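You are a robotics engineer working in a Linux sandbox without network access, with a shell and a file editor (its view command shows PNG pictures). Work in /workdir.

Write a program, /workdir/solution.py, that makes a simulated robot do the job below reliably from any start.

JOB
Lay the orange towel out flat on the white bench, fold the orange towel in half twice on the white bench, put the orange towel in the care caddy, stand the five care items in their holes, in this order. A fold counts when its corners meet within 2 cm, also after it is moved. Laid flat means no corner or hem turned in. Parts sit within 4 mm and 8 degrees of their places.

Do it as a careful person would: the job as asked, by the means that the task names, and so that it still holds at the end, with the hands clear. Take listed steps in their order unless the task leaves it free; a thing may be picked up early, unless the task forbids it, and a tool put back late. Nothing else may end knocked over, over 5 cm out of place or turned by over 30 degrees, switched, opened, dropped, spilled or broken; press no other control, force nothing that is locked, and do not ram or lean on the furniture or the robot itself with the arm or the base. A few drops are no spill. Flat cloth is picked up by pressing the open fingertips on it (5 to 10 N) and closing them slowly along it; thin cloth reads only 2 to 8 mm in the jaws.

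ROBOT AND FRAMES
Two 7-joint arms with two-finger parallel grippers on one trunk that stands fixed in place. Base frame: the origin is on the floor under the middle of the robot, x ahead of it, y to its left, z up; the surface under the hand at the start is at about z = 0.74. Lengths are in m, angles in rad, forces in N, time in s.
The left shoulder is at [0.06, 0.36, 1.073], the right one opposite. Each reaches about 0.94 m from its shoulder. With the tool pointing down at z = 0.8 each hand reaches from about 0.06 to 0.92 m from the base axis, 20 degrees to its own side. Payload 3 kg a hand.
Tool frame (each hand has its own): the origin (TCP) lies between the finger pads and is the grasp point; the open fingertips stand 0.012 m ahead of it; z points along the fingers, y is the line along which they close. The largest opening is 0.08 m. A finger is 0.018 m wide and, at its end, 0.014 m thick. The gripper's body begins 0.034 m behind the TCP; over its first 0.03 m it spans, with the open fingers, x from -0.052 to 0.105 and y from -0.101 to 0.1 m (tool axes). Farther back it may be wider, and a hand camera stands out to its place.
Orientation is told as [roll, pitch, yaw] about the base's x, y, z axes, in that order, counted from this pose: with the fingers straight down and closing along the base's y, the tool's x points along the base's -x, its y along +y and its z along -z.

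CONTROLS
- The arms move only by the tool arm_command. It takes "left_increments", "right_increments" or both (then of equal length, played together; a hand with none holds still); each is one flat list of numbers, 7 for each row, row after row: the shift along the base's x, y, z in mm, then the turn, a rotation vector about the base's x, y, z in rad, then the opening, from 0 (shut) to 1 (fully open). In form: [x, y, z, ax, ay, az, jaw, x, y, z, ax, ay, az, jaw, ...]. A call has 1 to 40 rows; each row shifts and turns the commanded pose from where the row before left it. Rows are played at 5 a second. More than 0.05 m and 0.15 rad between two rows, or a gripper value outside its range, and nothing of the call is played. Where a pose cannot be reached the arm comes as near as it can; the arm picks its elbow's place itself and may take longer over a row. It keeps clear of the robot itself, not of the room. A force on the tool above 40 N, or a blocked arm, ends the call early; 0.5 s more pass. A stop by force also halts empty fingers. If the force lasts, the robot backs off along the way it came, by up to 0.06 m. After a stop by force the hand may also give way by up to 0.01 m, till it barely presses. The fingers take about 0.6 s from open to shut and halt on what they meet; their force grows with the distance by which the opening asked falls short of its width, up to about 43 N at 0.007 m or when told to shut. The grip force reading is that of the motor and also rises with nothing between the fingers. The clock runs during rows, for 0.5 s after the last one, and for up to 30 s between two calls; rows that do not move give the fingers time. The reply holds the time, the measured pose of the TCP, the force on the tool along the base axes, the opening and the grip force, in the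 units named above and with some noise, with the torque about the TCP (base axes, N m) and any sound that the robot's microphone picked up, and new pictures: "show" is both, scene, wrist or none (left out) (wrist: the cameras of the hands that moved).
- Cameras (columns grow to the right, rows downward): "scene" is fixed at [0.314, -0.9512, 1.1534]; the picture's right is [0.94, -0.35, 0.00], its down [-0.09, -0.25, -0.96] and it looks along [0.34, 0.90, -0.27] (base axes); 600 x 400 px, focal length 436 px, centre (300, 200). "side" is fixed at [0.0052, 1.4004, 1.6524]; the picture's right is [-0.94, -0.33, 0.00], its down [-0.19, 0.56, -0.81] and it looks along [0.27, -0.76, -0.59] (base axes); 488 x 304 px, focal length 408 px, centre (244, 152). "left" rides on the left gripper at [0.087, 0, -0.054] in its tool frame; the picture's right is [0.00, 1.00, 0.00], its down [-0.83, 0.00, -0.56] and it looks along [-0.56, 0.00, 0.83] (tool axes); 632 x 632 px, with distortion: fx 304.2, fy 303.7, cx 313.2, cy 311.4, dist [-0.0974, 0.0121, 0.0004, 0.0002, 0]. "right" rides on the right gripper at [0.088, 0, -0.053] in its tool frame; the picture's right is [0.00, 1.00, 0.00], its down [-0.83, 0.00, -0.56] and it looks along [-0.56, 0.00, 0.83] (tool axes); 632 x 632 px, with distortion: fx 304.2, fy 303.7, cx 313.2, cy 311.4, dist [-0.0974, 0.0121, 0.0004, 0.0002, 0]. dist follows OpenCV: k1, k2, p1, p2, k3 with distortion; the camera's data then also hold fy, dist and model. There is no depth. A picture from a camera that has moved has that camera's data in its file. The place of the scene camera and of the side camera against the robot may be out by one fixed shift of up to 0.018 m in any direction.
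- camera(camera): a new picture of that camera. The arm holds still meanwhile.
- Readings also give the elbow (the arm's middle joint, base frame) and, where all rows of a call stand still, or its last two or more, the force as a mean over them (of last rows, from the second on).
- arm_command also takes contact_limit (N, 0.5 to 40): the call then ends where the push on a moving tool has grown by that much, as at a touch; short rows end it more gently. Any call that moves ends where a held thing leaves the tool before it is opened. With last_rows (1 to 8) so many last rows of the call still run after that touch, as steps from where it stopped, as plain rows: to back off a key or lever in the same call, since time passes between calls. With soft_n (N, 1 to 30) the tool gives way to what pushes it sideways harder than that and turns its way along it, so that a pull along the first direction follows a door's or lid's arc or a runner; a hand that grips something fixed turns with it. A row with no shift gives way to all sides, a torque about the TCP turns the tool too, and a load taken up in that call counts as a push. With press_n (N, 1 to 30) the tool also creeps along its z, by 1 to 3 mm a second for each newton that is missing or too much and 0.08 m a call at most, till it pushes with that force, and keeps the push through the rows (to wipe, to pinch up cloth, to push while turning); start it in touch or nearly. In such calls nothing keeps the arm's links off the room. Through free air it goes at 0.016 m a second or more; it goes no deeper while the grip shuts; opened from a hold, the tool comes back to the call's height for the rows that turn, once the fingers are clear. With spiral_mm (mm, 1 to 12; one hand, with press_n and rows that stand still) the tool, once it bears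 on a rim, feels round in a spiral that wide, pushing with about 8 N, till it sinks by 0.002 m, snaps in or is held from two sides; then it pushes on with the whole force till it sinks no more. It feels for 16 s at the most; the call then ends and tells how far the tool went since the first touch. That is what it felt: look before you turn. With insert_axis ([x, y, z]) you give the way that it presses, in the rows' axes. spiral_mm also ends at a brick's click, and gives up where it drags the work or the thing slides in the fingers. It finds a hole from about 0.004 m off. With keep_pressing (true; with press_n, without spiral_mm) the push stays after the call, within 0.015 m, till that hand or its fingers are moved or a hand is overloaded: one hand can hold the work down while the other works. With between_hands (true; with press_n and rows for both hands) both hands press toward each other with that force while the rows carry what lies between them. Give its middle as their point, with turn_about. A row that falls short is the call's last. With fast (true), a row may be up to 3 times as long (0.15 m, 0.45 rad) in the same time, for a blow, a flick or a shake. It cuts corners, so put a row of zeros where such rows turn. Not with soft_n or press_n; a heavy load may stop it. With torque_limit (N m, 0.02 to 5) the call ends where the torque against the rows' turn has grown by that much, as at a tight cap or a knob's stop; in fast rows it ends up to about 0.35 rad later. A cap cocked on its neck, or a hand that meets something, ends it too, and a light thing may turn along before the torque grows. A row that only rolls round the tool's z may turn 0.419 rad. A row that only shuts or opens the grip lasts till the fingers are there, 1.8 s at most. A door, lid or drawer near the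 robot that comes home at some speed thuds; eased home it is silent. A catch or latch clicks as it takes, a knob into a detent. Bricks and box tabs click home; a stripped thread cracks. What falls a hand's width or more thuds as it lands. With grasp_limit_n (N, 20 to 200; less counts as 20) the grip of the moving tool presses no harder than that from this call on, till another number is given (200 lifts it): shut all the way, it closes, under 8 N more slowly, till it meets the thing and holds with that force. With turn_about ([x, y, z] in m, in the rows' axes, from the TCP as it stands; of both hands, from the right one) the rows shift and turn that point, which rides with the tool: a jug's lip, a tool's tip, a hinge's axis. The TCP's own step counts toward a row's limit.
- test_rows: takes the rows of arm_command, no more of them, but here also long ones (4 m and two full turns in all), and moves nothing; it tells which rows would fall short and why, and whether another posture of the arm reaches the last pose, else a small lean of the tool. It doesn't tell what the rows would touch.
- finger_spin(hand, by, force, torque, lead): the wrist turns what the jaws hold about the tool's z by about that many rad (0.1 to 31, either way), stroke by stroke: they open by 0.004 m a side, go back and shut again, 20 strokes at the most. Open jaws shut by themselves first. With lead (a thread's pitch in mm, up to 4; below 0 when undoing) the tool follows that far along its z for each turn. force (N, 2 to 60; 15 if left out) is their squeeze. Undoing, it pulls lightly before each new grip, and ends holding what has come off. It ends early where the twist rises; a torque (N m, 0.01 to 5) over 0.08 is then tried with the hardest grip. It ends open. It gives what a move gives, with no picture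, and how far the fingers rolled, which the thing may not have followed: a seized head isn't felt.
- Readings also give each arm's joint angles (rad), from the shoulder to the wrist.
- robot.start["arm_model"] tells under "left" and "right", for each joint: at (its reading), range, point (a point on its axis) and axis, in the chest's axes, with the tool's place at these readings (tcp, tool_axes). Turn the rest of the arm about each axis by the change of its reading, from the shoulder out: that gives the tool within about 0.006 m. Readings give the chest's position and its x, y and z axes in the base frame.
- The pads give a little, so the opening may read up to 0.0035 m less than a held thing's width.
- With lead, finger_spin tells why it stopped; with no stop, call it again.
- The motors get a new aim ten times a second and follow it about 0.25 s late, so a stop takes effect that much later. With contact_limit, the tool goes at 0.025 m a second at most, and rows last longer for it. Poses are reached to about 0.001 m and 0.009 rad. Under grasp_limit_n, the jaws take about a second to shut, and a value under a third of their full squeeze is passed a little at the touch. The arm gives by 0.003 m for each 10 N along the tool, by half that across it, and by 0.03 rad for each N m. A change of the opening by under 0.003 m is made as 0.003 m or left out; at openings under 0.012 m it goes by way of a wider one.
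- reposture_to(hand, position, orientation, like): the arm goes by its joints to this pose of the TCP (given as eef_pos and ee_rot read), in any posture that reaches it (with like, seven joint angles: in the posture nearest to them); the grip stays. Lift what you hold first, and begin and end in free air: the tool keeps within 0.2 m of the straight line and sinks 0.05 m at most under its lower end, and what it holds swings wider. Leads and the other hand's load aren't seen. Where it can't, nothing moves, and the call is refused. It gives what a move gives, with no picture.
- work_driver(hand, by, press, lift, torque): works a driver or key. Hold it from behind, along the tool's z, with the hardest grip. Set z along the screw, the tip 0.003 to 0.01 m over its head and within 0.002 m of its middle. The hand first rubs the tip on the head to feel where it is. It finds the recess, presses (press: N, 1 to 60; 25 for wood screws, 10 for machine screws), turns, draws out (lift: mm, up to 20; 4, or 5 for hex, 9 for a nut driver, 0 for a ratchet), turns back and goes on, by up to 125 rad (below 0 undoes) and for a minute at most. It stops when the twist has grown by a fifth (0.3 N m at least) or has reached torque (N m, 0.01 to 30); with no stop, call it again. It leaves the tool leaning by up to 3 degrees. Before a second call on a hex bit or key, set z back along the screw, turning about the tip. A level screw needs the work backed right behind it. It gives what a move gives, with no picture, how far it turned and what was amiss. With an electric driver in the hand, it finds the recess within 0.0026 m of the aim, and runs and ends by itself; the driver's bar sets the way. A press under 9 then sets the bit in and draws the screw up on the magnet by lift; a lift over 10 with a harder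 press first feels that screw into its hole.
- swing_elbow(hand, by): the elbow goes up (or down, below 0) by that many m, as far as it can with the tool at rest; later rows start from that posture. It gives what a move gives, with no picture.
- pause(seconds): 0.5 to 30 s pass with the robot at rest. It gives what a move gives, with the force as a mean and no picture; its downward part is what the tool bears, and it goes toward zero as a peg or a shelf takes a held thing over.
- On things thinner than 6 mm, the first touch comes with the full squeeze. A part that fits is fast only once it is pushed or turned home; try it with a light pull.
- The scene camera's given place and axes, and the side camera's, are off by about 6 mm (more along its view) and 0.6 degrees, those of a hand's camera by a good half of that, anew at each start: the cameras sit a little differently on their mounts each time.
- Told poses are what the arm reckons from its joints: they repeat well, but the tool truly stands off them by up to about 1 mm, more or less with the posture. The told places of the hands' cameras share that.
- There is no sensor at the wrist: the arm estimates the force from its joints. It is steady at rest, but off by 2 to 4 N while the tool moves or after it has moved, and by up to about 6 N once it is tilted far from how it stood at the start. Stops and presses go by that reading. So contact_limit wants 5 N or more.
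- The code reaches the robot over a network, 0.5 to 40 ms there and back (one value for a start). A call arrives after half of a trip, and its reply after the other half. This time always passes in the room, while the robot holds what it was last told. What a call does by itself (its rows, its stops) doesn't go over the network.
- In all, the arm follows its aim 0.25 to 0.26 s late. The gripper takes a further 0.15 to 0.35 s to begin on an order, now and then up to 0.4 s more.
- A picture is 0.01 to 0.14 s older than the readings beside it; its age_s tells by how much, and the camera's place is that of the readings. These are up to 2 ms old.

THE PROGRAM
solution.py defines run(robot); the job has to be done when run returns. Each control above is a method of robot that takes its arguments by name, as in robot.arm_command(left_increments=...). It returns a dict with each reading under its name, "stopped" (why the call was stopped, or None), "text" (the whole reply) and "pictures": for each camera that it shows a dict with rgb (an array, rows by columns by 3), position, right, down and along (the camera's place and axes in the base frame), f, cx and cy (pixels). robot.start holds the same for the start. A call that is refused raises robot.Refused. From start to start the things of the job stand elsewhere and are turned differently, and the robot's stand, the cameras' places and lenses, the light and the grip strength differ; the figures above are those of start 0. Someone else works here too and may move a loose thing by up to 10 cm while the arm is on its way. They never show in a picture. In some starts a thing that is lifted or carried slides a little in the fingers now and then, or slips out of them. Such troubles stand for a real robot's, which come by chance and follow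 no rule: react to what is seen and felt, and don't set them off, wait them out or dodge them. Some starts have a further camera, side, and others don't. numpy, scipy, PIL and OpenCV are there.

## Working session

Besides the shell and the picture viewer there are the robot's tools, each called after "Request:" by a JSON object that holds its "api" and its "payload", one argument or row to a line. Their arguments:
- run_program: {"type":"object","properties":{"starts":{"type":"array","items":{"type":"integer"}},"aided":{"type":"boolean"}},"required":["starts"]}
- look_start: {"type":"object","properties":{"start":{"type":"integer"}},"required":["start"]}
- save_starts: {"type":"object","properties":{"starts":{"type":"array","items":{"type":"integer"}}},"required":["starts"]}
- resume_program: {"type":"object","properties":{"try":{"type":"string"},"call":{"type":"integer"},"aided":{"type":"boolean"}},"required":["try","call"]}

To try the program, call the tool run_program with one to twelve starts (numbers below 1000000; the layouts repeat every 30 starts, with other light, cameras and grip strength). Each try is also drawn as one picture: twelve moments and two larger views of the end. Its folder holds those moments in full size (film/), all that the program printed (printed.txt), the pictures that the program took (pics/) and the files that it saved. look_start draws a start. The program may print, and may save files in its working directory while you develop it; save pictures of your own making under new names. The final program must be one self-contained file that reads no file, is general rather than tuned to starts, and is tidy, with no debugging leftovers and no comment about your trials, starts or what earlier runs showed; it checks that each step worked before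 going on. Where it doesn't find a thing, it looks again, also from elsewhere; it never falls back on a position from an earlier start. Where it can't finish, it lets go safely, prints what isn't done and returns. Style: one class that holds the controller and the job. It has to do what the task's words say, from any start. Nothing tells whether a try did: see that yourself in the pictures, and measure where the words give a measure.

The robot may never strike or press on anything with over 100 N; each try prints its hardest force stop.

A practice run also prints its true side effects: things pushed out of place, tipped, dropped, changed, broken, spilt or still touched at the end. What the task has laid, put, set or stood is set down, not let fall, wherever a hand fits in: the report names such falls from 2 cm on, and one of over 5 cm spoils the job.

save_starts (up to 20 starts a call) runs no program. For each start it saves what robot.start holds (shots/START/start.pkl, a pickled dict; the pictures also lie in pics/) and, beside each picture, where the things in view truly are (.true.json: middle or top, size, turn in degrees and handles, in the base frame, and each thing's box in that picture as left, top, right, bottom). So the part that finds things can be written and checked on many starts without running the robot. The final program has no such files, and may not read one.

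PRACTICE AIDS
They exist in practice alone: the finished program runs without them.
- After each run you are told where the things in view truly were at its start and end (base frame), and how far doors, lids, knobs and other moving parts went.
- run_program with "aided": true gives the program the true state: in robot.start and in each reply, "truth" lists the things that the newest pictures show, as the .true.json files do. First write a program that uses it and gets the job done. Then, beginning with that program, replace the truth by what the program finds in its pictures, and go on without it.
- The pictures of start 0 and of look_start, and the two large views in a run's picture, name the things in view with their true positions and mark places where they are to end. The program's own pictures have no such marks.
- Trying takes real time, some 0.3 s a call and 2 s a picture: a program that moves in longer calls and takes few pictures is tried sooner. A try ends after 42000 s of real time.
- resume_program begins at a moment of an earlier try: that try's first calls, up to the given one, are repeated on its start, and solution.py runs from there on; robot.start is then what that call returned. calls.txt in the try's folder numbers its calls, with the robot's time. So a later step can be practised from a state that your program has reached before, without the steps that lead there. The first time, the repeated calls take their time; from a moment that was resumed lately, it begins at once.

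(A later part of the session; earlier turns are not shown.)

View /workdir/v/a.png

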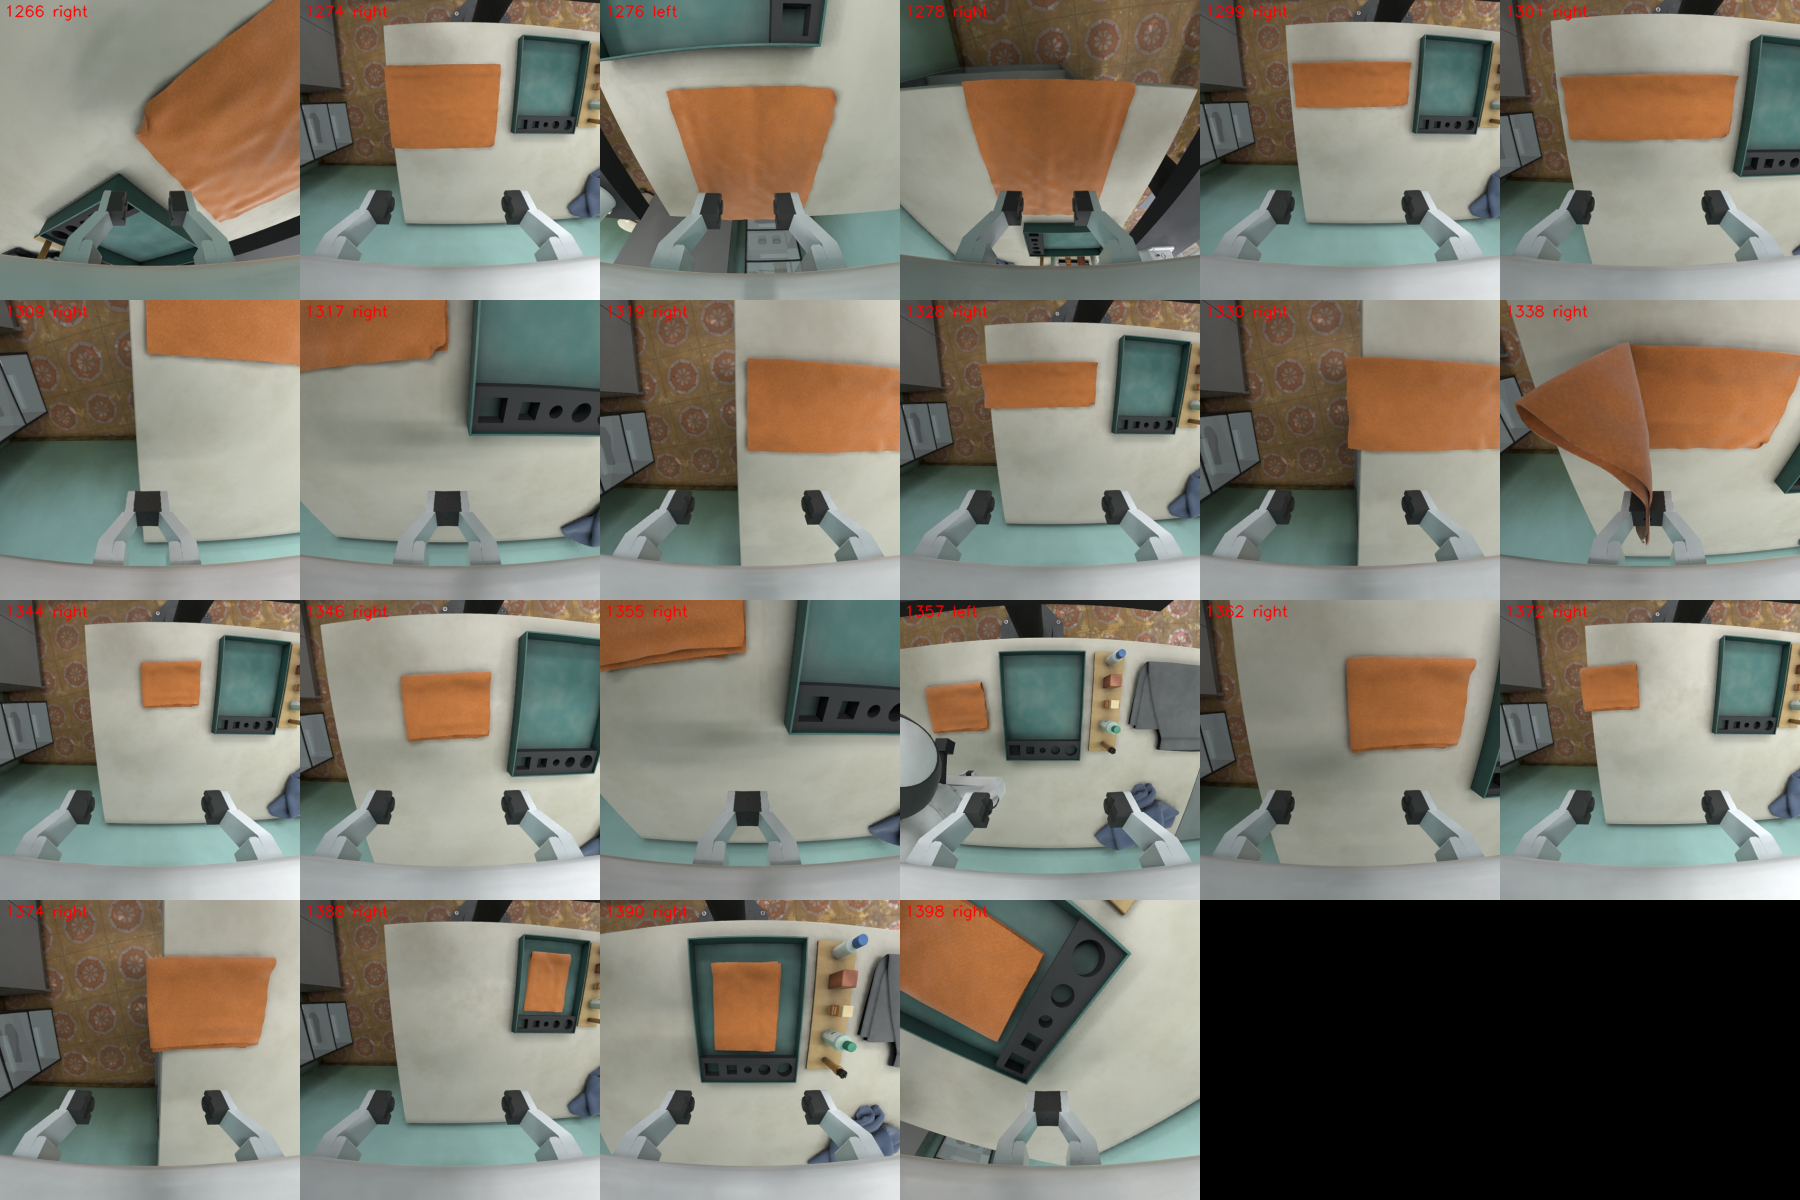

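```bash
cd /workdir/dev; cat p2_towel.py | sed -n 150,512p
```

```text
    # ------------------------------------------------------------------ handling cloth

    def holds_cloth(self, hand):
        return self.jaw[hand] == 0 and 0.0012 < self.width(hand) < 0.015

    def grip_at(self, hand, tip, partner=None):
        """How a hand can pinch a tip, or None: the spot, the line that the jaws close on, and the way into the cloth.

        A corner is taken by the hem that runs to the partner if there is room, a narrow tip by its middle.
        """
        grips = [(tip["point"] + 0.02 * tip["inward"], tip["inward"], tip["inward"])]
        if tip["angle"] > 68:
            merits = tip["lengths"] if partner is None else [edge @ (partner - tip["point"]) for edge in tip["edges"]]
            first = int(np.argmax(merits))
            grips = []
            for along, sign in ((tip["edges"][first], 1), (tip["edges"][1 - first], -1)):
                inside = perp(along) * np.sign(perp(along) @ tip["inward"])
                grips += [(tip["point"] + (FROM_CORNER + more) * along + FROM_HEM * inside, sign * along, inside)
                          for more in (0.0, 0.008, 0.016, 0.024)]
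        return next((grip for grip in grips if self.can_pinch(hand, grip)), None)

    def can_pinch(self, hand, grip):
        """Whether the hand gets there, with both fingers on the bench and clear of the caddy."""
        spot, along, _ = grip
        for side in (-1, 1):
            finger = spot + side * (PINCH_GAP / 2 + 0.018) * perp(along)
            offset = finger - self.caddy["middle"]
            local = np.abs([offset @ self.caddy["along"], cross(self.caddy["along"], offset)])
            if (local < np.divide(CADDY_SIZE, 2) + 0.018).all():
                return False
        return self.reaches(hand, spot) and spot[0] > self.near_x + 0.01 and spot[1] > self.right_y + 0.005

    def facing(self, hand, xy, along):
        """The yaw at which the hem in a hand's jaws runs that way."""
        middle = self.middle_yaw(hand, xy)
        return self.allowed_yaw(hand, xy, middle + wrap(heading(along) + self.twist[hand] - middle))

    def hover(self, hand, grip):
        spot, along, _ = grip
        self.twist[hand] = 0.0 if abs(wrap(heading(along) - self.middle_yaw(hand, spot))) < 1.9 else np.pi
        self.jaw[hand] = PINCH_GAP
        return self.travel(hand, self.aloft(hand, spot, BENCH_Z + 0.1, self.facing(hand, spot, along)), BENCH_Z + 0.15)

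    def press(self, hands, layers=1):
        """Lowers the fingertips from just over the cloth until each hand presses with 5 to 10 N."""
        idle = {h: self.state[h + "_force"][2] for h in hands}
        drops = {h: self.here(h)[2] - (BENCH_Z + TIP + LAYER * layers - 0.0005) for h in hands}
        for count in (6, 2, 2, 2):
            if not self.play({h: [[0, 0, -1000 * drops[h] / count, 0, 0, 0, self.jaw[h]]] * count
                              + [[0] * 6 + [self.jaw[h]]] * 2 for h in hands}):
                return
            missing = {h: 7.5 - (self.state[h + "_force"][2] - idle[h]) for h in hands}
            if all(abs(force) < 2.5 for force in missing.values()):
                return
            drops = {h: min(force, 7.0) * GIVE for h, force in missing.items()}

    def pinch(self, grips, layers=1):
        """Presses the open fingertips on the cloth, closes them slowly along it and lifts it a little."""
        hands = list(grips)
        self.jaw.update(dict.fromkeys(hands, PINCH_GAP))
        if self.move({h: [pose(grip[0], BENCH_Z + z, self.here(h)[5]) for z in (0.055, TIP + 0.012)]
                      for h, grip in grips.items()}, step=0.02, rest=1):
            self.press(hands, layers)
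            self.play({h: [[0] * 6 + [gap] for gap in np.linspace(PINCH_GAP, 0.008, 4)[1:]] for h in hands})
            self.set_jaws(hands, 0.0)
            self.move({h: [self.raised(h, 0.016)] for h in hands}, step=0.01, rest=1)
        self.let_go([h for h in hands if not self.holds_cloth(h)])

    def let_go(self, hands):
        if hands:
            self.set_jaws(hands, 0.045)
            self.move({h: [self.aloft(h, self.here(h), self.here(h)[2] + 0.08, self.here(h)[5])] for h in hands}, step=0.03)

    def take(self, tips, partner=None):
        """Pinches the cloth at a tip for each hand, after a close look to see that the tips are still there."""
        grips = {h: self.grip_at(h, tip, tips[OTHER[h]]["point"] if len(tips) > 1 else partner) for h, tip in tips.items()}
        if not (all(grips.values()) and all(self.hover(h, grips[h]) for h in tips)):
            return False
        for deeper in (0.0, 0.004, 0.01, 0.018):
            now = {}
            for hand, tip in tips.items():
                if not self.holds_cloth(hand):
                    outline = self.outline(self.snap(hand), tip["point"], 0.08)
                    if outline is None or np.linalg.norm(outline - tip["point"], axis=1).min() > 0.03:
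                        return False
                    shifts = [seen["point"] - tip["point"] for seen in self.tips(outline)
                              if dist(seen["point"], tip["point"]) < 0.02 and seen["inward"] @ tip["inward"] > 0.95
                              and max(seen["fault"], tip["fault"]) < 3]
                    spot, along, inside = grips[hand]
                    inward = deeper * inside if tip["clean"] else (deeper + 0.008) * tip["inward"]
                    now[hand] = (spot + sum(shifts[:1]) + inward, along, inside)
            if not all(self.can_pinch(h, grip) for h, grip in now.items()):
                return False
            self.pinch(now)
            if all(self.holds_cloth(h) for h in tips):
                return True
        return False

    def shake(self, hands):
        """Shakes the hanging towel out, so that bent hems and corners fall straight, and lets it come to rest."""
        strokes = [-70, 0] + [140, 0, -140, 0] * 2 + [120, 0, -80, 0, 30] + [0] * 10
        self.play({h: [[dx, 0, 0, 0, 0, 0, self.jaw[h]] for dx in strokes] for h in hands}, fast=True)
        return all(self.holds_cloth(h) for h in hands)

    def put_down(self):
        """Lowers whatever cloth the hands still hold on the free part of the bench, and lets go."""
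        near, left = self.place_for_towel()
        spots = {"left": (near + 0.05, left - 0.07), "right": (near + 0.05, left - 0.3)}
        holding = [h for h in HANDS if self.holds_cloth(h)]
        level = [h for h in holding if np.linalg.norm(self.here(h)[3:5]) > 1.0]
        if any(self.here(h)[2] > BENCH_Z + 0.06 for h in holding):
            if len(holding) == 1:       # from one hand it may hang down beside the bench, and is first lifted over it
                hand, at = holding[0], self.here(holding[0])
                spots[hand] = (near + 0.12, left - 0.17)
                if at[2] < BENCH_Z + 0.5:
                    self.go(hand, self.aloft(hand, at, BENCH_Z + 0.52, at[5]))
                self.park(OTHER[hand], far=True)
                self.go(hand, self.aloft(hand, spots[hand], BENCH_Z + 0.48, at[5]), step=0.025, rest=8)
            self.move({h: [self.aloft(h, spots[h], BENCH_Z + 0.04, self.here(h)[5])] for h in holding}, step=0.03)
        self.let_go([h for h in HANDS if self.jaw[h] == 0])
        for hand in level:      # the towel may have caught on the back of the hand, which is therefore turned down
            self.park(OTHER[hand], far=True)
            xy = (near + 0.12, left - 0.22)
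            self.go(hand, tilted(xy, BENCH_Z + 0.2, self.azimuth(hand, xy) - SIDE[hand] * np.pi, -0.7))
            self.shake([hand])

    # ------------------------------------------------------------------ laying the towel flat

    def hanging_spot(self):
        return np.array([0.52, min(self.wall_y() - 0.1, -0.12), 1.47])

    @staticmethod
    def level(hand, point, back=0.0, turn=0.0):
        """A pose with the fingers nearly level and pointing across the bench, so far short of a point."""
        yaw = -SIDE[hand] * (1.3 - turn)
        return tilted(point[:2] - back * toward(yaw), point[2], yaw, 1.3)

    def lowest_line(self, picture, spot):
        """The sight line to the lowest point of the towel that hangs under a spot, or None."""
        sure = self.orange(picture["rgb"][:345])
        if sure.sum() < 150:
            return None
        red, green, blue = self.balanced(picture)[:345].transpose(2, 0, 1)      # seen edge on, the cloth is paler
        labels = cv2.connectedComponents((sure | (red > 1.04 * green) & (red > 1.2 * blue)).astype(np.uint8))[1]
        cloth = (labels == labels[sure][0]) & (cv2.distanceTransform((~sure).astype(np.uint8), cv2.DIST_L2, 3) < 60)
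        lines = self.sight_lines(picture, np.argwhere(cloth)[:, ::-1]) @ picture["axes"]
        offset = spot[:2] - picture["position"][:2]
        lines *= (offset @ offset / np.maximum(lines[:, :2] @ offset, 1e-6))[:, None]
        bottom = lines[np.argmin(lines[:, 2])]
        near = lines[(np.linalg.norm(lines - bottom, axis=1) < 0.03) & (lines[:, 2] < bottom[2] + 0.015)]
        return np.r_[near[:, :2].mean(0), bottom[2]]

    def lowest_point(self, hand):
        """Where the towel in the other hand ends, from two pictures side by side; or None."""
        spot, sights = self.hanging_spot(), []
        height = spot[2] - 0.38
        for side in (-1, 1, -1, 1):
            self.go(hand, self.level(hand, np.array([spot[0] + 0.06 * side, spot[1], height + 0.03]), 0.17),
                    rest=2 if sights else 15)
            picture = self.snap(hand)
            line = self.lowest_line(picture, spot)
            if line is None:
                height, sights = min(height + 0.1, spot[2] - 0.22), []
                continue
            sights.append((picture["position"], line))
            height = np.clip(picture["position"][2] + line[2], max(height - 0.04, spot[2] - 0.48), spot[2] - 0.22)
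            if len(sights) > 1:
                (a, u), (b, v) = sights[-2:]
                ends = a + u * cross(b - a, v) / cross(u, v), b + v * cross(b - a, u) / cross(u, v)
                if dist(*ends) < 0.035 and dist(ends[0][:2], spot[:2]) < 0.15:
                    return min(ends, key=lambda end: end[2])
        return None

    def take_lowest(self, hand):
        """The other hand lets the towel hang, and this one takes its lowest corner."""
        holder, spot = OTHER[hand], self.hanging_spot()
        self.jaw[hand], self.twist[hand] = OPEN, 0.0
        if self.here(holder)[2] < BENCH_Z + 0.3:
            self.go(holder, self.aloft(holder, self.here(holder), BENCH_Z + 0.4, self.here(holder)[5]))
        waiting = self.level(hand, spot - [0, 0, 0.33], 0.24)
        if hand == "left":                          # on a straight way there its wrist may flip over
            self.set_jaws([hand], OPEN, rest=0)
            self.reposture(hand, waiting, [0.85, -0.25, -0.1, 2.4, 1.95, 0.6, -2.25])
        for turn in (0.0, 0.8, 0.4, 0.0, 0.8):      # a corner that faces the hand broadside slips out of the jaws
            if not turn:                            # shaken just over the bench, it cannot be flung off it
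                if not (self.move({holder: [self.level(holder, spot + [0.03, 0, -0.2])], hand: [waiting]})
                        and self.shake([holder])):
                    break
            if not (self.go(holder, self.level(holder, spot, turn=turn)) and self.holds_cloth(holder)):
                break
            tip = self.lowest_point(hand)
            if tip is not None and tip[2] > BENCH_Z + 0.2:
                grip = tip + [0, 0, 0.016]
                self.go(hand, self.level(hand, grip, 0.08), self.level(hand, grip, -0.002), step=0.025)
                self.set_jaws([hand], 0.0)
                if self.holds_cloth(hand):
                    return True
                self.set_jaws([hand], OPEN)
                self.go(hand, self.level(hand, grip, 0.22))
        return False

    def hand_over(self, hand):
        """Of two hands that hold the towel one above the other, the lower goes up and the upper lets go."""
        spot, other = self.hanging_spot(), OTHER[hand]
        self.move({hand: [self.level(hand, spot - [0, 0, z], back) for z, back in ((0.2, 0.04), (0.05, 0.0))],
                   other: [self.level(other, spot - [0, 0, z], 0.14) for z in (0.05, 0.18)]})
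        self.set_jaws([other], OPEN)

    def spread(self, span, hang, end, way, height=0.03):
        """Both hands lift the towel `span` apart so that it hangs by `hang`, shake it out and draw it along x.

        The left hand stops at `end`, at that height.
        """
        y = {"left": end[1], "right": end[1] - span}
        start = max(end[0] - way * (hang - height + 0.09), 0.29)
        while self.stretch("left", (start, y["left"]), BENCH_Z + hang + 0.05, 0.7) > 0.69:
            start -= 0.005

        def carry(*points, **options):
            return self.move({h: [self.aloft(h, (x, y[h]), BENCH_Z + z, self.facing(h, (end[0], y[h]), (0, -SIDE[h])))
                                  for x, z in points] for h in HANDS}, **options)

        if self.here("left")[2] < BENCH_Z + 0.15:
            self.move({h: [self.aloft(h, self.here(h), BENCH_Z + 0.15, self.here(h)[5])] for h in HANDS})
        if not (carry((0.47, hang + 0.14)) and self.shake(HANDS)):
            return False
        carry((start, hang + 0.05), step=0.03, rest=6)
        if not all(self.holds_cloth(h) for h in HANDS):
            return False
        return carry((start, hang + 0.015), (start + 0.06 * way, hang - 0.012), (end[0] - 0.02 * way, height + 0.005),
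                     (end[0], height), step=0.02) and all(self.holds_cloth(h) for h in HANDS)

    def lay_by_hem(self, span, way, inset=FROM_CORNER):
        """Lays the towel in its place by a long hem, which the left hand holds `inset` from its end."""
        near, left = self.place_for_towel()
        end = (near + (FLAP if way < 0 else TOWEL_SHORT - FLAP), left - inset)
        if self.spread(span, TOWEL_SHORT - FLAP, end, way):
            self.let_go(HANDS)

    def apart(self):
        return dist(self.here("left")[:3], self.here("right")[:3])

    def take_middle(self):
        """The right hand pinches the towel far from its edges: for one that offers no tip, or lies in the caddy."""
        outline, along, options = self.look_at_towel(), self.caddy["along"], []
        polygon = (outline[::4] / PIXEL).astype(np.float32)
        for spot in product(*(np.arange(low, high, 0.01) for low, high in zip(outline.min(0), outline.max(0)))):
            grip, offset = (np.array(spot), perp(along), None), spot - self.caddy_point(-0.03, 0)
            inside = max(abs(offset @ along), abs(cross(along, offset))) < 0.075 and self.reaches("right", spot)
            if inside or self.can_pinch("right", grip):
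                options.append((cv2.pointPolygonTest(polygon, tuple(grip[0] / PIXEL), True), grip, 6 if inside else 2))
        if options:
            _, grip, layers = max(options, key=lambda option: option[0])
            self.park("left", far=True)
            if self.hover("right", grip):
                self.pinch({"right": grip}, layers)
        return self.holds_cloth("right")

    def take_diagonal(self, outline):
        """From any heap: what hangs lowest is a corner, and what hangs lowest from a corner is the opposite one."""
        middle = outline.mean(0)
        tips = [tip for tip in self.tips(outline) if self.grip_at("right", tip)]
        tips.sort(key=lambda tip: min(tip["fault"], 3) - 15 * dist(tip["point"], middle)
                  + 5 * (dist(tip["point"], self.shoulder["right"][:2]) < ELBOW_ROOM - 0.02))
        if not (any(self.take({"right": tip}) for tip in tips[:2]) or self.take_middle()):
            return False
        if not self.take_lowest("left"):
            return False
        self.hand_over("left")
        return self.take_lowest("right")

    def take_fold(self, outline):
        """The right hand pinches the right end of the fold that the towel was laid by."""
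        edge = outline[np.abs(outline[:, 1] - self.right_y - 0.04) < 0.002]
        for deeper in (0.014, 0.024) if len(edge) else ():
            grip = (edge[np.argmin(edge[:, 0])] + [deeper, 0], np.array([0.0, 1.0]), None)
            if not self.holds_cloth("right") and self.can_pinch("right", grip) and self.hover("right", grip):
                self.pinch({"right": grip})
        return self.holds_cloth("right")

    def open_out(self, outline):
        """Lays the towel by a diagonal, turning it over until a long hem from the left hand lies on top; then by that hem."""
        near, left = self.place_for_towel()
        holding, span = self.take_diagonal(outline), DIAGONAL_SPAN
        for way in (-1, 1, -1, 1):
            end = (max(near - 0.02, self.near_x + 0.05) if way < 0 else near + 0.29, left - 0.01)
            if not (holding and self.spread(span, 0.235, end, way)):
                return
            self.let_go(["right"])
            outline, anchor = self.look_at_towel(), self.here("left")[:2]
            tip = self.next_corner(outline, anchor)
            if tip is not None and self.lies_on_top(outline, tip, anchor):
                if self.take({"right": tip}, anchor):
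                    self.lay_by_hem(min(self.apart(), HEM_SPAN), 1)
                return
            if tip is not None and way < 0 and self.take_fold(outline):
                span = self.apart()
            else:
                holding, span = self.take_lowest("right"), DIAGONAL_SPAN

    def short_of_wall(self, point, inside):
        """The point, drawn back so that shut fingers clear the caddy's wall or, inside it, the rack; and the way to that."""
        along = self.caddy["along"]
        way, limit = (along, RACK_ALONG[0] - 0.018) if inside else (perp(along), -CADDY_SIZE[1] / 2 - 0.028)
        return point - max((point - self.caddy["middle"]) @ way - limit, 0) * way, way

    def brush(self, start, end, heights):
        """A stroke with the shut fingers of the right hand, their tips at these heights over the bench along its way."""
        end, to_wall = self.short_of_wall(end, self.in_caddy(start))
        yaw = self.yaw_for("right", end, perp(to_wall), 1.0)
        stroke = [pose(xy, BENCH_Z + TIP + z, yaw) for xy, z in zip(np.linspace(start, end, len(heights)), heights)]
        up = np.array([0, 0, 0.02, 0, 0, 0])
        self.jaw["right"] = 0.0
        if self.reaches("right", end) and self.travel("right", stroke[0] + up, BENCH_Z + 0.075):
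            self.go("right", *stroke, stroke[-1] + up, step=0.012)

    def uncurl(self, corner):
        """Strokes a corner flat with the open fingers, then arches it a little between them, against its curl."""
        inward, gap = corner["inward"], 0.03
        yaw = self.yaw_for("right", corner["apex"], inward, self.middle_yaw("right", corner["apex"]))
        self.jaw["right"] = gap
        self.travel("right", self.aloft("right", corner["apex"] + 0.03 * inward, BENCH_Z + 0.1, yaw), BENCH_Z + 0.1)
        outline = self.outline(self.snap("right"), corner["apex"], 0.09)
        if outline is None:
            return
        seen = self.tip_at(outline, np.argmin(outline @ inward), slice(18, 60))
        for turn in (0.0, 0.4, -0.4, 0.78, -0.78) if seen["blunt"] < 0.025 else ():     # askew, if the caddy is in the way
            way = toward(heading(inward) + turn)
            spot = seen["apex"] + 0.008 * inward + gap / 2 * way
            if self.can_pinch("right", (spot, perp(way), None)):
                if self.go("right", *(pose(spot + back * way, BENCH_Z + TIP + z, yaw + turn)
                                      for back, z in ((0.045, 0.03), (0.045, 0.004), (0.0, 0.004))), step=0.012, rest=1):
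                    self.press(["right"])
                    self.play({"right": [[0] * 6 + [gap - less] for less in (0, 0.005, 0.01, 0.01, 0.005, 0, 0)]})
                self.go("right", self.raised("right", 0.04), step=0.015)
                return

    def lay_flat(self):
        """Opens the towel out and lays it by a long hem again and again until it lies flat; returns its outline."""
        relaid, way = 0, 1
        for _ in range(30):
            self.put_down()
            self.park("left")
            outline = self.look_at_towel()
            if self.lies_flat(outline, 2.5):
                for corner in self.corners(outline):
                    self.uncurl(corner)
                outline = self.look_at_towel()
                if self.lies_flat(outline) and self.near_hem(outline):
                    return outline
            ends = self.near_hem(outline) if relaid < (9 if self.openness(outline) > 0.95 else 4) else None
            relaid = relaid + 1 if ends else 0
            if ends is None:
                self.open_out(outline)
                way = 1
            elif self.take(ends):
                clean = all(tip["clean"] for tip in ends.values())
                way = -1 if clean and (way > 0 or self.openness(outline) > 0.97 and relaid % 3) else 1
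                inset = np.clip(ends["left"]["apex"][1] - self.here("left")[1], FROM_CORNER, 0.05)
                self.lay_by_hem(min(self.apart() + 0.015 * clean, HEM_SPAN), way, inset)
        raise RuntimeError("the towel could not be laid flat")
```

```bash
cd /workdir/dev; sed -n 1,149p p2_towel.py; cat p0_head.py | sed -n 1,111p
```

```text
    # ------------------------------------------------------------------ the towel in pictures

    def orange(self, image):
        """The largest patch that has the towel's colour."""
        red, green, blue = cv2.GaussianBlur(image.astype(np.float32) + 4, (0, 0), 0.7).transpose(2, 0, 1)
        return self.largest(self.opened((red > 1.25 * green) & (red > 1.55 * blue) & (green > 0.9 * blue), 3))

    def outline(self, picture, around=None, radius=1.0, z=BENCH_Z + 0.002):
        """The towel's outline on the bench as points a millimetre apart, counterclockwise; or None."""
        low = np.array([self.near_x + 0.003, self.right_y + 0.003])
        high = np.array([self.near_x + 0.77, self.caddy["middle"][1] + 0.1])
        if around is not None:
            low, high = np.maximum(low, around - radius), np.minimum(high, around + radius)
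        if (high - low).min() < 0.01:
            return None
        cloth = self.orange(self.top_down(picture, low, high, z))
        if cloth.sum() < 400:
            return None
        contours = cv2.findContours(cloth.astype(np.uint8), cv2.RETR_EXTERNAL, cv2.CHAIN_APPROX_NONE)[0]
        points = gaussian_filter1d(low + PIXEL * max(contours, key=len)[:, 0, ::-1], 1.5, axis=0, mode="wrap")
        points = np.vstack([points, points[:1]])
        run = np.r_[0, np.cumsum(np.linalg.norm(np.diff(points, axis=0), axis=1))]
        marks = np.arange(0, run[-1], 0.001)
        points = np.c_[np.interp(marks, run, points[:, 0]), np.interp(marks, run, points[:, 1])]
        return points if self.area(points) > 0 else points[::-1]

    @staticmethod
    def area(outline):
        return cross(outline, np.roll(outline, -1, 0)).sum() / 2

    @staticmethod
    def tip_at(outline, index, stretch=slice(6, 38)):
        """Describes the outline at a vertex: the two edges that meet there, and how much like a bare corner it is."""
        edges = []
        for way in (1, -1):
            points = outline[(index + way * np.arange(400)) % len(outline)]
            middle = points[stretch].mean(0)
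            direction = np.linalg.svd(points[stretch] - middle, full_matrices=False)[2][0]
            direction *= np.sign(direction @ (middle - points[0]))
            length = 20
            while length < 390 and np.abs(cross(points[5:length + 5] - points[5], unit(
                    points[length + 4] - points[5]))).max() < 0.0018 + 2e-5 * length:
                length += 3
            edges.append((middle, direction, length / 1000))
        (m1, d1, l1), (m2, d2, l2) = edges
        angle = np.degrees(np.arccos(np.clip(d1 @ d2, -1, 1)))
        apex = m1 + d1 * cross(m2 - m1, d2) / cross(d1, d2) if 40 < angle < 140 else outline[index]
        blunt = np.linalg.norm(outline - apex, axis=1).min()
        fault = abs(angle - 90) / 8 + max(blunt - 0.003, 0) / 0.002 + max(0.06 - min(l1, l2), 0) / 0.02
        return {"index": index, "point": apex if blunt < 0.007 else outline[index], "blunt": blunt, "angle": angle,
                "apex": apex, "edges": (d1, d2), "lengths": (l1, l2), "inward": unit(d1 + d2), "fault": fault,
                "clean": blunt < 0.009 and abs(angle - 90) < 11}

    def tips(self, outline):
        """All places where the outline turns sharply outward."""
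        ahead, behind = np.roll(outline, -16, 0) - outline, outline - np.roll(outline, 16, 0)
        turn = np.arctan2(cross(behind, ahead), (behind * ahead).sum(1))
        peak = np.max([np.roll(turn, k) for k in range(-18, 19)], axis=0)
        return [self.tip_at(outline, i) for i in np.flatnonzero((turn >= peak) & (turn > 0.6))]

    def corners(self, outline):
        """The corners of a roughly rectangular outline: near left, near right, far right, far left."""
        angle = wrap(np.radians(cv2.minAreaRect((outline / PIXEL).astype(np.float32))[2]), np.pi / 2)
        diagonals = [toward(angle + turn) for turn in (np.pi - 0.6, np.pi + 0.6, -0.6, 0.6)]
        return [self.tip_at(outline, np.argmax(outline @ diagonal), slice(18, 70)) for diagonal in diagonals]

    def look_at_towel(self):
        """The whole outline from above, looking from other places if it isn't seen."""
        near, left = self.place_for_towel()
        middle = np.array([near + 0.13, left - 0.2])
        for shift in ((0.0, 0.0), (0.12, 0.0), (-0.05, 0.15)):
            outline = self.outline(self.look_down("right", middle + shift, 0.48))
            if outline is not None:
                return outline
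        raise RuntimeError("the towel was not found")

    def place_for_towel(self):
        """Where the near hem and the left edge of the flat towel go: on the bench, and in easy reach of both hands."""
        left = self.wall_y() - 0.032
        near = self.near_x + 0.03
        while dist((near + FLAP, left - TOWEL_LONG + FROM_CORNER), self.shoulder["right"][:2]) < ELBOW_ROOM:
            near += 0.005
        return near, left

    def openness(self, outline):
        return self.area(outline) / (TOWEL_LONG * TOWEL_SHORT)

    def lies_flat(self, outline, slack=1.0):
        """Whether the outline is the towel's whole rectangle, with no corner or hem turned in."""
        corners = self.corners(outline)
        points = np.array([corner["point"] for corner in corners])
        sides = np.linalg.norm(np.roll(points, -1, 0) - points, axis=1) - [TOWEL_LONG, TOWEL_SHORT] * 2
        return (np.abs(sides).max() < 0.012 * slack and self.openness(outline) > 0.995 - 0.012 * slack
                and all(c["blunt"] < 0.008 * slack and abs(c["angle"] - 90) < 8 * slack for c in corners))

    def near_hem(self, outline):
        """The ends of the near long hem, one for each hand, if the towel is open enough to be taken by it."""
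        ends = dict(zip(HANDS, self.corners(outline)))
        if self.openness(outline) > 0.75 and dist(ends["left"]["point"], ends["right"]["point"]) > TOWEL_LONG - 0.09:
            if all(self.grip_at(h, ends[h], ends[OTHER[h]]["point"]) for h in HANDS):
                return ends
        return None

    def next_corner(self, outline, anchor):
        """The tip at the other end of the long hem that runs from the anchor, or None."""
        best, best_score = None, -np.inf
        for tip in self.tips(outline):
            offset = anchor - tip["point"]
            aim = tip["edges"][int(offset[0] > 0)] @ unit(offset)
            if (60 < tip["angle"] < 150 and TOWEL_SHORT + 0.015 < np.linalg.norm(offset) < TOWEL_LONG + 0.01
                    and abs(offset[0]) > 0.12 and aim > np.cos(0.45 if tip["angle"] < 115 else 0.3)
                    and self.grip_at("right", tip, anchor)):
                score = 10 * offset[1] - min(tip["fault"], 3)
                if score > best_score:
                    best, best_score = tip, score
        return best

    @staticmethod
    def notch(outline, tip, anchor):
        """Where another hem crosses the one from the tip to the anchor, and the ways that the two go on; or None."""
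        way = 1 if tip["point"][0] > anchor[0] else -1
        points = outline[(tip["index"] + way * np.arange(260)) % len(outline)]
        ahead, behind = points[32:] - points[16:-16], points[16:-16] - points[:-32]
        turn = way * np.arctan2(cross(behind, ahead), (behind * ahead).sum(1))
        k = np.argmin(turn)
        return (points[k + 16], unit(behind[k]), -unit(ahead[k])) if turn[k] < -0.5 else None

    def hem_line(self, picture, start, direction):
        """How plainly a hem shows as a thin dark line on the cloth, from near a point on, in about that direction."""
        low, cell = start - 0.09, 0.0005
        view = self.top_down(picture, low, start + 0.09, BENCH_Z + 0.003, cell=cell)
        shade = np.log(view[..., 0].astype(np.float32) + 4)
        dark = cv2.GaussianBlur(shade, (0, 0), 4) - cv2.GaussianBlur(shade, (0, 0), 1.2)
        dark *= cv2.distanceTransform(self.orange(view).astype(np.uint8), cv2.DIST_L2, 3) > 10
        best = 0.0
        for turn, shift in product(np.arange(-0.4, 0.4, 0.025), np.arange(-0.008, 0.008, cell)):
            line = start + shift * perp(direction) + np.outer(np.arange(0.01, 0.05, 0.001), toward(heading(direction) + turn))
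            rows, columns = np.rint((line - low) / cell).astype(int).T
            best = max(best, np.percentile(dark[rows, columns], 30))
        return best

    def lies_on_top(self, outline, tip, anchor):
        """Whether the hem from the tip to the anchor runs over the layer that crosses it, not under it."""
        notch = self.notch(outline, tip, anchor)
        if notch is None:
            return True
        point, own, crossing = notch
        picture = self.look_down("right", point - 0.035 * unit(own + crossing), 0.17)
        return self.hem_line(picture, point, own) > self.hem_line(picture, point, crossing)
"""Lay the orange towel flat, fold it twice, put it in the care caddy, and stand the care items in their holes."""
from collections import namedtuple
from contextlib import suppress
from itertools import combinations, product

import cv2
import numpy as np
from scipy.ndimage import gaussian_filter1d
from scipy.spatial.distance import cdist
from scipy.spatial.transform import Rotation

HANDS = ("left", "right")
OTHER = {"left": "right", "right": "left"}
SIDE = {"left": 1.0, "right": -1.0}
DOWN = np.diag([-1.0, 1.0, -1.0])       # tool axes with the fingers straight down
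OPEN = 0.08                             # widest opening of the jaws
TIP = 0.012                             # fingertips ahead of the TCP
GIVE = 0.0003                           # how far the arm gives along the tool for each newton
BENCH_Z, BOARD_Z = 0.74, 0.748
CAMERA = np.array([0.087, 0.0, -0.054])  # a hand camera's place in its tool's axes
PIXEL = 0.001                           # cell of the top-down maps

TOWEL_LONG, TOWEL_SHORT = 0.392, 0.288
LAYER = 0.0015                          # thickness of the cloth
OVERHANG = 0.022                        # a folded end juts this far over the bench's edge to be taken by its faces
FROM_CORNER, FROM_HEM = 0.017, 0.004    # a corner is pinched this far along its hem and this far inside it
FLAP = 0.018                            # so much of the cloth then stands between the fingers
PINCH_GAP = 0.036                       # opening of the jaws as they come down on cloth
HEM_SPAN, DIAGONAL_SPAN = 0.355, 0.438  # from hand to hand, with a long hem or a diagonal stretched between them
ELBOW_ROOM = 0.39                       # nearer to its shoulder than this, an arm is too folded to press gently

CADDY_SIZE = (0.316, 0.236)
CADDY_HEIGHT = 0.036
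FLOOR_Z, RACK_Z = 0.744, 0.767          # the caddy's floor and the top of its rack
RACK_ALONG = (0.095, 0.155)             # near and far side of the rack, from the caddy's middle
HOLE_ALONG = 0.125

# parts: (from, to, width) up from the foot; grip: TCP under the top; hole: its place across the caddy and its width;
# mark: height of the telltale patch; low, high: that patch's log(red / green), log(blue / green) and log(brightness)
Item = namedtuple("Item", "name square parts grip hole mark low high")
ITEMS = (
    Item("green solution bottle", False, ((0, 0.062, 0.036), (0.075, 0.092, 0.0185)), 0.005, (0.0877, 0.038),
         0.085, (-1.3, -0.3, -1.4), (-0.36, -0.03, 0.4)),
    Item("mini whitener bottle", False, ((0, 0.054, 0.027), (0.064, 0.08, 0.018)), 0.004, (0.0391, 0.0289),
         0.073, (-0.8, 0.26, -0.8), (-0.19, 0.75, 0.6)),
    Item("cedar block", True, ((0, 0.055, 0.032),), 0.006, (-0.0891, 0.0341),
         0.054, (0.25, -0.24, -0.45), (0.62, -0.03, 0.4)),
    Item("suede eraser", True, ((0.012, 0.05, 0.023), (0, 0.062, 0.022)), 0.008, (-0.0403, 0.0248),
         0.06, (0.015, -0.2, -0.2), (0.11, -0.095, 0.7)),
    Item("round dauber brush", False, ((0, 0.052, 0.0165), (0.058, 0.068, 0.021), (0.068, 0.085, 0.017)), 0.014,
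         (-0.0007, 0.0189), 0.079, (-0.2, -0.3, -5.0), (0.3, 0.3, -1.15)),
)
BRUSH = ITEMS[-1]
WOOD = (0.11, -0.56, -1.1), (0.33, -0.2, 0.4)     # colour range of the brush's handle


def unit(v):
    v = np.asarray(v, float)
    return v / max(np.linalg.norm(v), 1e-9)


def dist(a, b):
    return float(np.linalg.norm(np.asarray(a) - np.asarray(b)))


def cross(a, b):
    return a[..., 0] * b[..., 1] - a[..., 1] * b[..., 0]


def perp(v):
    return np.array([-v[1], v[0]])


def heading(v):
    return float(np.arctan2(v[1], v[0]))


def toward(angle):
    return np.array([np.cos(angle), np.sin(angle)])


def wrap(angle, period=2 * np.pi):
    return (angle + period / 2) % period - period / 2


def pose(xy, z, yaw=0.0, lean=(0.0, 0.0)):
    """A tool pose: place, the way the fingers lean (a level vector, its length in rad) and yaw."""
    return np.array([xy[0], xy[1], z, lean[0], lean[1], yaw], float)


def tilted(xy, z, yaw, tilt):
    """A pose turned about the line that the jaws close on; a positive tilt lowers the camera."""
    return pose(xy, z, yaw, tilt * toward(yaw))


def axes_of(p):
    return (Rotation.from_rotvec([p[4], -p[3], 0]) * Rotation.from_rotvec([0, 0, p[5]])).as_matrix() @ DOWN


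class CaddyJob:
    def __init__(self, robot):
        self.robot = robot
        self.state = dict(robot.start)
        self.jaw = {h: min(self.width(h), OPEN) for h in HANDS}
        self.shoulder = {h: np.add(self.state["chest position"], robot.start["arm_model"][h]["point"][1])
                         for h in HANDS}
        self.mount = {h: np.zeros(3) for h in HANDS}    # true less told place of a hand camera, in its own axes
        self.twist = {h: 0.0 for h in HANDS}            # yaw of a hand less the heading of the hem that it holds
        self.near_x = self.right_y = None               # edges of the bench
        self.caddy = None
```

```bash
cd /workdir/dev; sed -n 1,175p p1_motion.py; nproc
```

```text
    # ------------------------------------------------------------------ moving

    def call(self, control, **arguments):
        reply = getattr(self.robot, control)(**arguments)
        self.state.update(reply)
        return reply

    def width(self, hand):
        return self.state[hand + "_gripper_width"]

    def azimuth(self, hand, xy):
        return heading(np.asarray(xy[:2]) - self.shoulder[hand][:2])

    def middle_yaw(self, hand, xy):
        """The yaw at which the last joint stands in the middle of its range."""
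        return self.azimuth(hand, xy) - SIDE[hand] * np.pi / 4

    def here(self, hand):
        place = np.array(self.state[hand + "_eef_pos"], float)
        axes = Rotation.from_euler("xyz", self.state[hand + "_ee_rot"]).as_matrix() @ DOWN
        lean = unit(axes[:2, 2]) * np.arccos(np.clip(-axes[2, 2], -1, 1))
        upright = Rotation.from_rotvec([-lean[1], lean[0], 0]).as_matrix() @ axes
        middle = self.middle_yaw(hand, place)
        return pose(place, place[2], middle + wrap(heading(-upright[:2, 0]) - middle), lean)

    def yaw_for(self, hand, xy, closing, like=None):
        """The yaw that closes the jaws along a line: of the two, the one nearer to `like`."""
        like = self.azimuth(hand, xy) if like is None else like
        return like + wrap(heading(closing) - np.pi / 2 - like, np.pi)

    def allowed_yaw(self, hand, xy, yaw):
        middle = self.middle_yaw(hand, xy)
        return float(np.clip(yaw, middle - 2.5, middle + 2.5))

    def stretch(self, hand, xy, z, lean=0.0):
        """Distance from shoulder to wrist with the fingers leaning outward by that angle."""
        out = dist(xy[:2], self.shoulder[hand][:2]) - 0.207 * np.sin(lean) - 0.088 * np.cos(lean)
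        up = z - self.shoulder[hand][2] + 0.207 * np.cos(lean) - 0.088 * np.sin(lean)
        return float(np.hypot(out, up))

    def reaches(self, hand, xy):
        """Whether the hand can stand upright on the bench there."""
        return 0.215 < self.stretch(hand, xy, BENCH_Z + TIP) < 0.708

    def aloft(self, hand, xy, z, yaw, lean=0.0):
        """A pose in the air, leaning as far as the reach needs."""
        limit = 0.675 if z > BENCH_Z + 0.06 else 0.708
        while lean < 0.7 and self.stretch(hand, xy, z, lean) > limit:
            lean += 0.02
        while lean > -0.5 and self.stretch(hand, xy, z, lean) < 0.225:
            lean -= 0.02
        return pose(xy, z, self.allowed_yaw(hand, xy, yaw), lean * toward(self.azimuth(hand, xy)))

    def play(self, rows, **options):
        """Plays rows for one or both hands; False if a call was stopped."""
        for hand in rows:
            rows[hand] = [[*row[:6], min(row[6] / OPEN, 1.0)] for row in rows[hand]]
        for first in range(0, len(next(iter(rows.values()))), 40):
            lists = {h + "_increments": [float(v) for row in rows[h][first:first + 40] for v in row] for h in rows}
            if self.call("arm_command", **lists, **options)["stopped"]:
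                return False
        return True

    def move(self, paths, step=0.045, rest=0, **options):
        """Takes hands through equally many poses each, in step; True if they all arrived."""
        rows = {h: [] for h in paths}
        at = {h: self.here(h) for h in paths}
        for goals in zip(*paths.values()):
            legs = {h: goal - at[h] for h, goal in zip(paths, goals)}
            count = max(max(np.linalg.norm(d[:3]) / step, (np.linalg.norm(d[3:5]) + abs(d[5])) / 0.14)
                        for d in legs.values())
            count = max(int(np.ceil(count)), 1)
            for h, leg in legs.items():
                for _ in range(count):
                    before, at[h] = at[h], at[h] + leg / count
                    turn = Rotation.from_matrix(axes_of(at[h]) @ axes_of(before).T).as_rotvec()
                    rows[h].append([*(1000 * leg[:3] / count), *turn, self.jaw[h]])
        for h in paths:
            rows[h] += [[0] * 6 + [self.jaw[h]]] * rest
        return self.play(rows, **options) and all(
            dist(self.here(h)[:3], at[h][:3]) < 0.01 and dist(self.here(h)[3:], at[h][3:]) < 0.1 for h in paths)

    def go(self, hand, *poses, **options):
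        return self.move({hand: poses}, **options)

    def raised(self, hand, by):
        return self.here(hand) + [0, 0, by, 0, 0, 0]

    def travel(self, hand, goal, height=BENCH_Z + 0.18):
        """Up to a safe height, across, and down to the goal."""
        start = self.here(hand)
        over = max(height, min(start[2], goal[2]))
        poses = [goal]
        if dist(start[:2], goal[:2]) > 0.03:
            poses = [np.r_[p[:2], over, p[3:]] for p in (start, goal) if p[2] < over - 0.005] + poses
        return self.go(hand, *poses)

    def set_jaws(self, hands, opening, rest=1):
        for hand in hands:
            self.jaw[hand] = opening
        self.play({hand: [[0] * 6 + [opening]] * (1 + rest) for hand in hands})

    def reposture(self, hand, goal, like):
        """Takes an empty hand to a pose by its joints, in the posture nearest to the given one."""
        with suppress(self.robot.Refused):
            self.call("reposture_to", hand=hand, position=goal[:3].tolist(), like=[float(angle) for angle in like],
                      orientation=Rotation.from_matrix(axes_of(goal) @ DOWN).as_euler("xyz").tolist())

    def station(self, hand, goal):
        """Takes an empty hand to a pose in free air; by its joints if the way is barred or the elbow has wandered off."""
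        def unfold(at):
            azimuth = self.azimuth(hand, at)
            self.reposture(hand, at, [azimuth, -0.3, 0.0, 2.3, 0.0, 1.1, azimuth - at[5]])

        self.jaw[hand] = OPEN
        if not self.travel(hand, goal) and self.here(hand)[2] > BENCH_Z + 0.15:
            unfold(goal)
        joints = self.state[hand + "_joint angles"]
        if abs(joints[2]) > 0.6 or joints[5] < 0:
            unfold(self.here(hand))

    def park(self, hand, far=False):
        """Takes a hand up and to its own side, out of the other's way."""
        goal = pose((0.42, -0.52 if hand == "right" else 0.66 if far else 0.3), 1.1)
        if dist(self.here(hand), goal) > 0.03:
            self.station(hand, goal)

    # ------------------------------------------------------------------ seeing

    def snap(self, hand):
        picture = dict(self.call("camera", camera=hand)["pictures"][hand])
        picture["axes"] = np.array([picture["right"], picture["down"], picture["along"]], float)
        picture["position"] = picture["position"] + self.mount[hand] @ picture["axes"]
        picture["lens"] = np.array([[picture["f"], 0, picture["cx"] - 0.5],
                                    [0, picture.get("fy", picture["f"]), picture["cy"] - 0.5], [0, 0, 1]])
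        picture["dist"] = np.array(picture.get("dist", np.zeros(5)), float)
        return picture

    def look_down(self, hand, xy, height):
        """A picture from above, with the point in the middle of the part that the fingers leave free."""
        self.station(hand, pose((xy[0] + 0.06, xy[1]), BENCH_Z + height - 0.03, 0.0, (-0.3, 0.0)))
        return self.snap(hand)

    @staticmethod
    def project(picture, points):
        """Pixels of points in the base frame; far outside the picture for those that it cannot show."""
        local = (np.asarray(points, float) - picture["position"]) @ picture["axes"].T
        depth = np.maximum(local[..., 2], 1e-3)
        x, y = local[..., 0] / depth, local[..., 1] / depth
        k1, k2, p1, p2, k3 = picture["dist"]
        r2 = np.minimum(x * x + y * y, 3.5)
        gain = 1 + r2 * (k1 + r2 * (k2 + r2 * k3))
        u = x * gain + 2 * p1 * x * y + p2 * (r2 + 2 * x * x)
        v = y * gain + 2 * p2 * x * y + p1 * (r2 + 2 * y * y)
        lens = picture["lens"]
        return np.stack([lens[0, 0] * u + lens[0, 2], lens[1, 1] * v + lens[1, 2]], -1)

    def pixels(self, picture, points):
        return np.clip(np.rint(self.project(picture, points)), 0, len(picture["rgb"]) - 1).astype(int)

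    @staticmethod
    def sight_lines(picture, pixels):
        """Directions of pixels in the camera's axes, at unit depth."""
        flat = cv2.undistortPointsIter(np.array(pixels, float).reshape(-1, 1, 2), picture["lens"], picture["dist"],
                                       None, None, (cv2.TERM_CRITERIA_COUNT, 30, 0))[:, 0]
        return np.c_[flat, np.ones(len(flat))]

    def top_down(self, picture, low, high, z, image=None, cell=PIXEL):
        """The picture laid on a level plane between two corners: rows run along x, columns along y."""
        x, y = np.meshgrid(np.arange(low[0], high[0], cell), np.arange(low[1], high[1], cell), indexing="ij")
        pixels = self.project(picture, np.stack([x, y, np.full_like(x, z)], -1)).astype(np.float32)
        return cv2.remap(picture["rgb"] if image is None else image, pixels[..., 0], pixels[..., 1], cv2.INTER_LINEAR)

    @staticmethod
    def balanced(picture):
2
```

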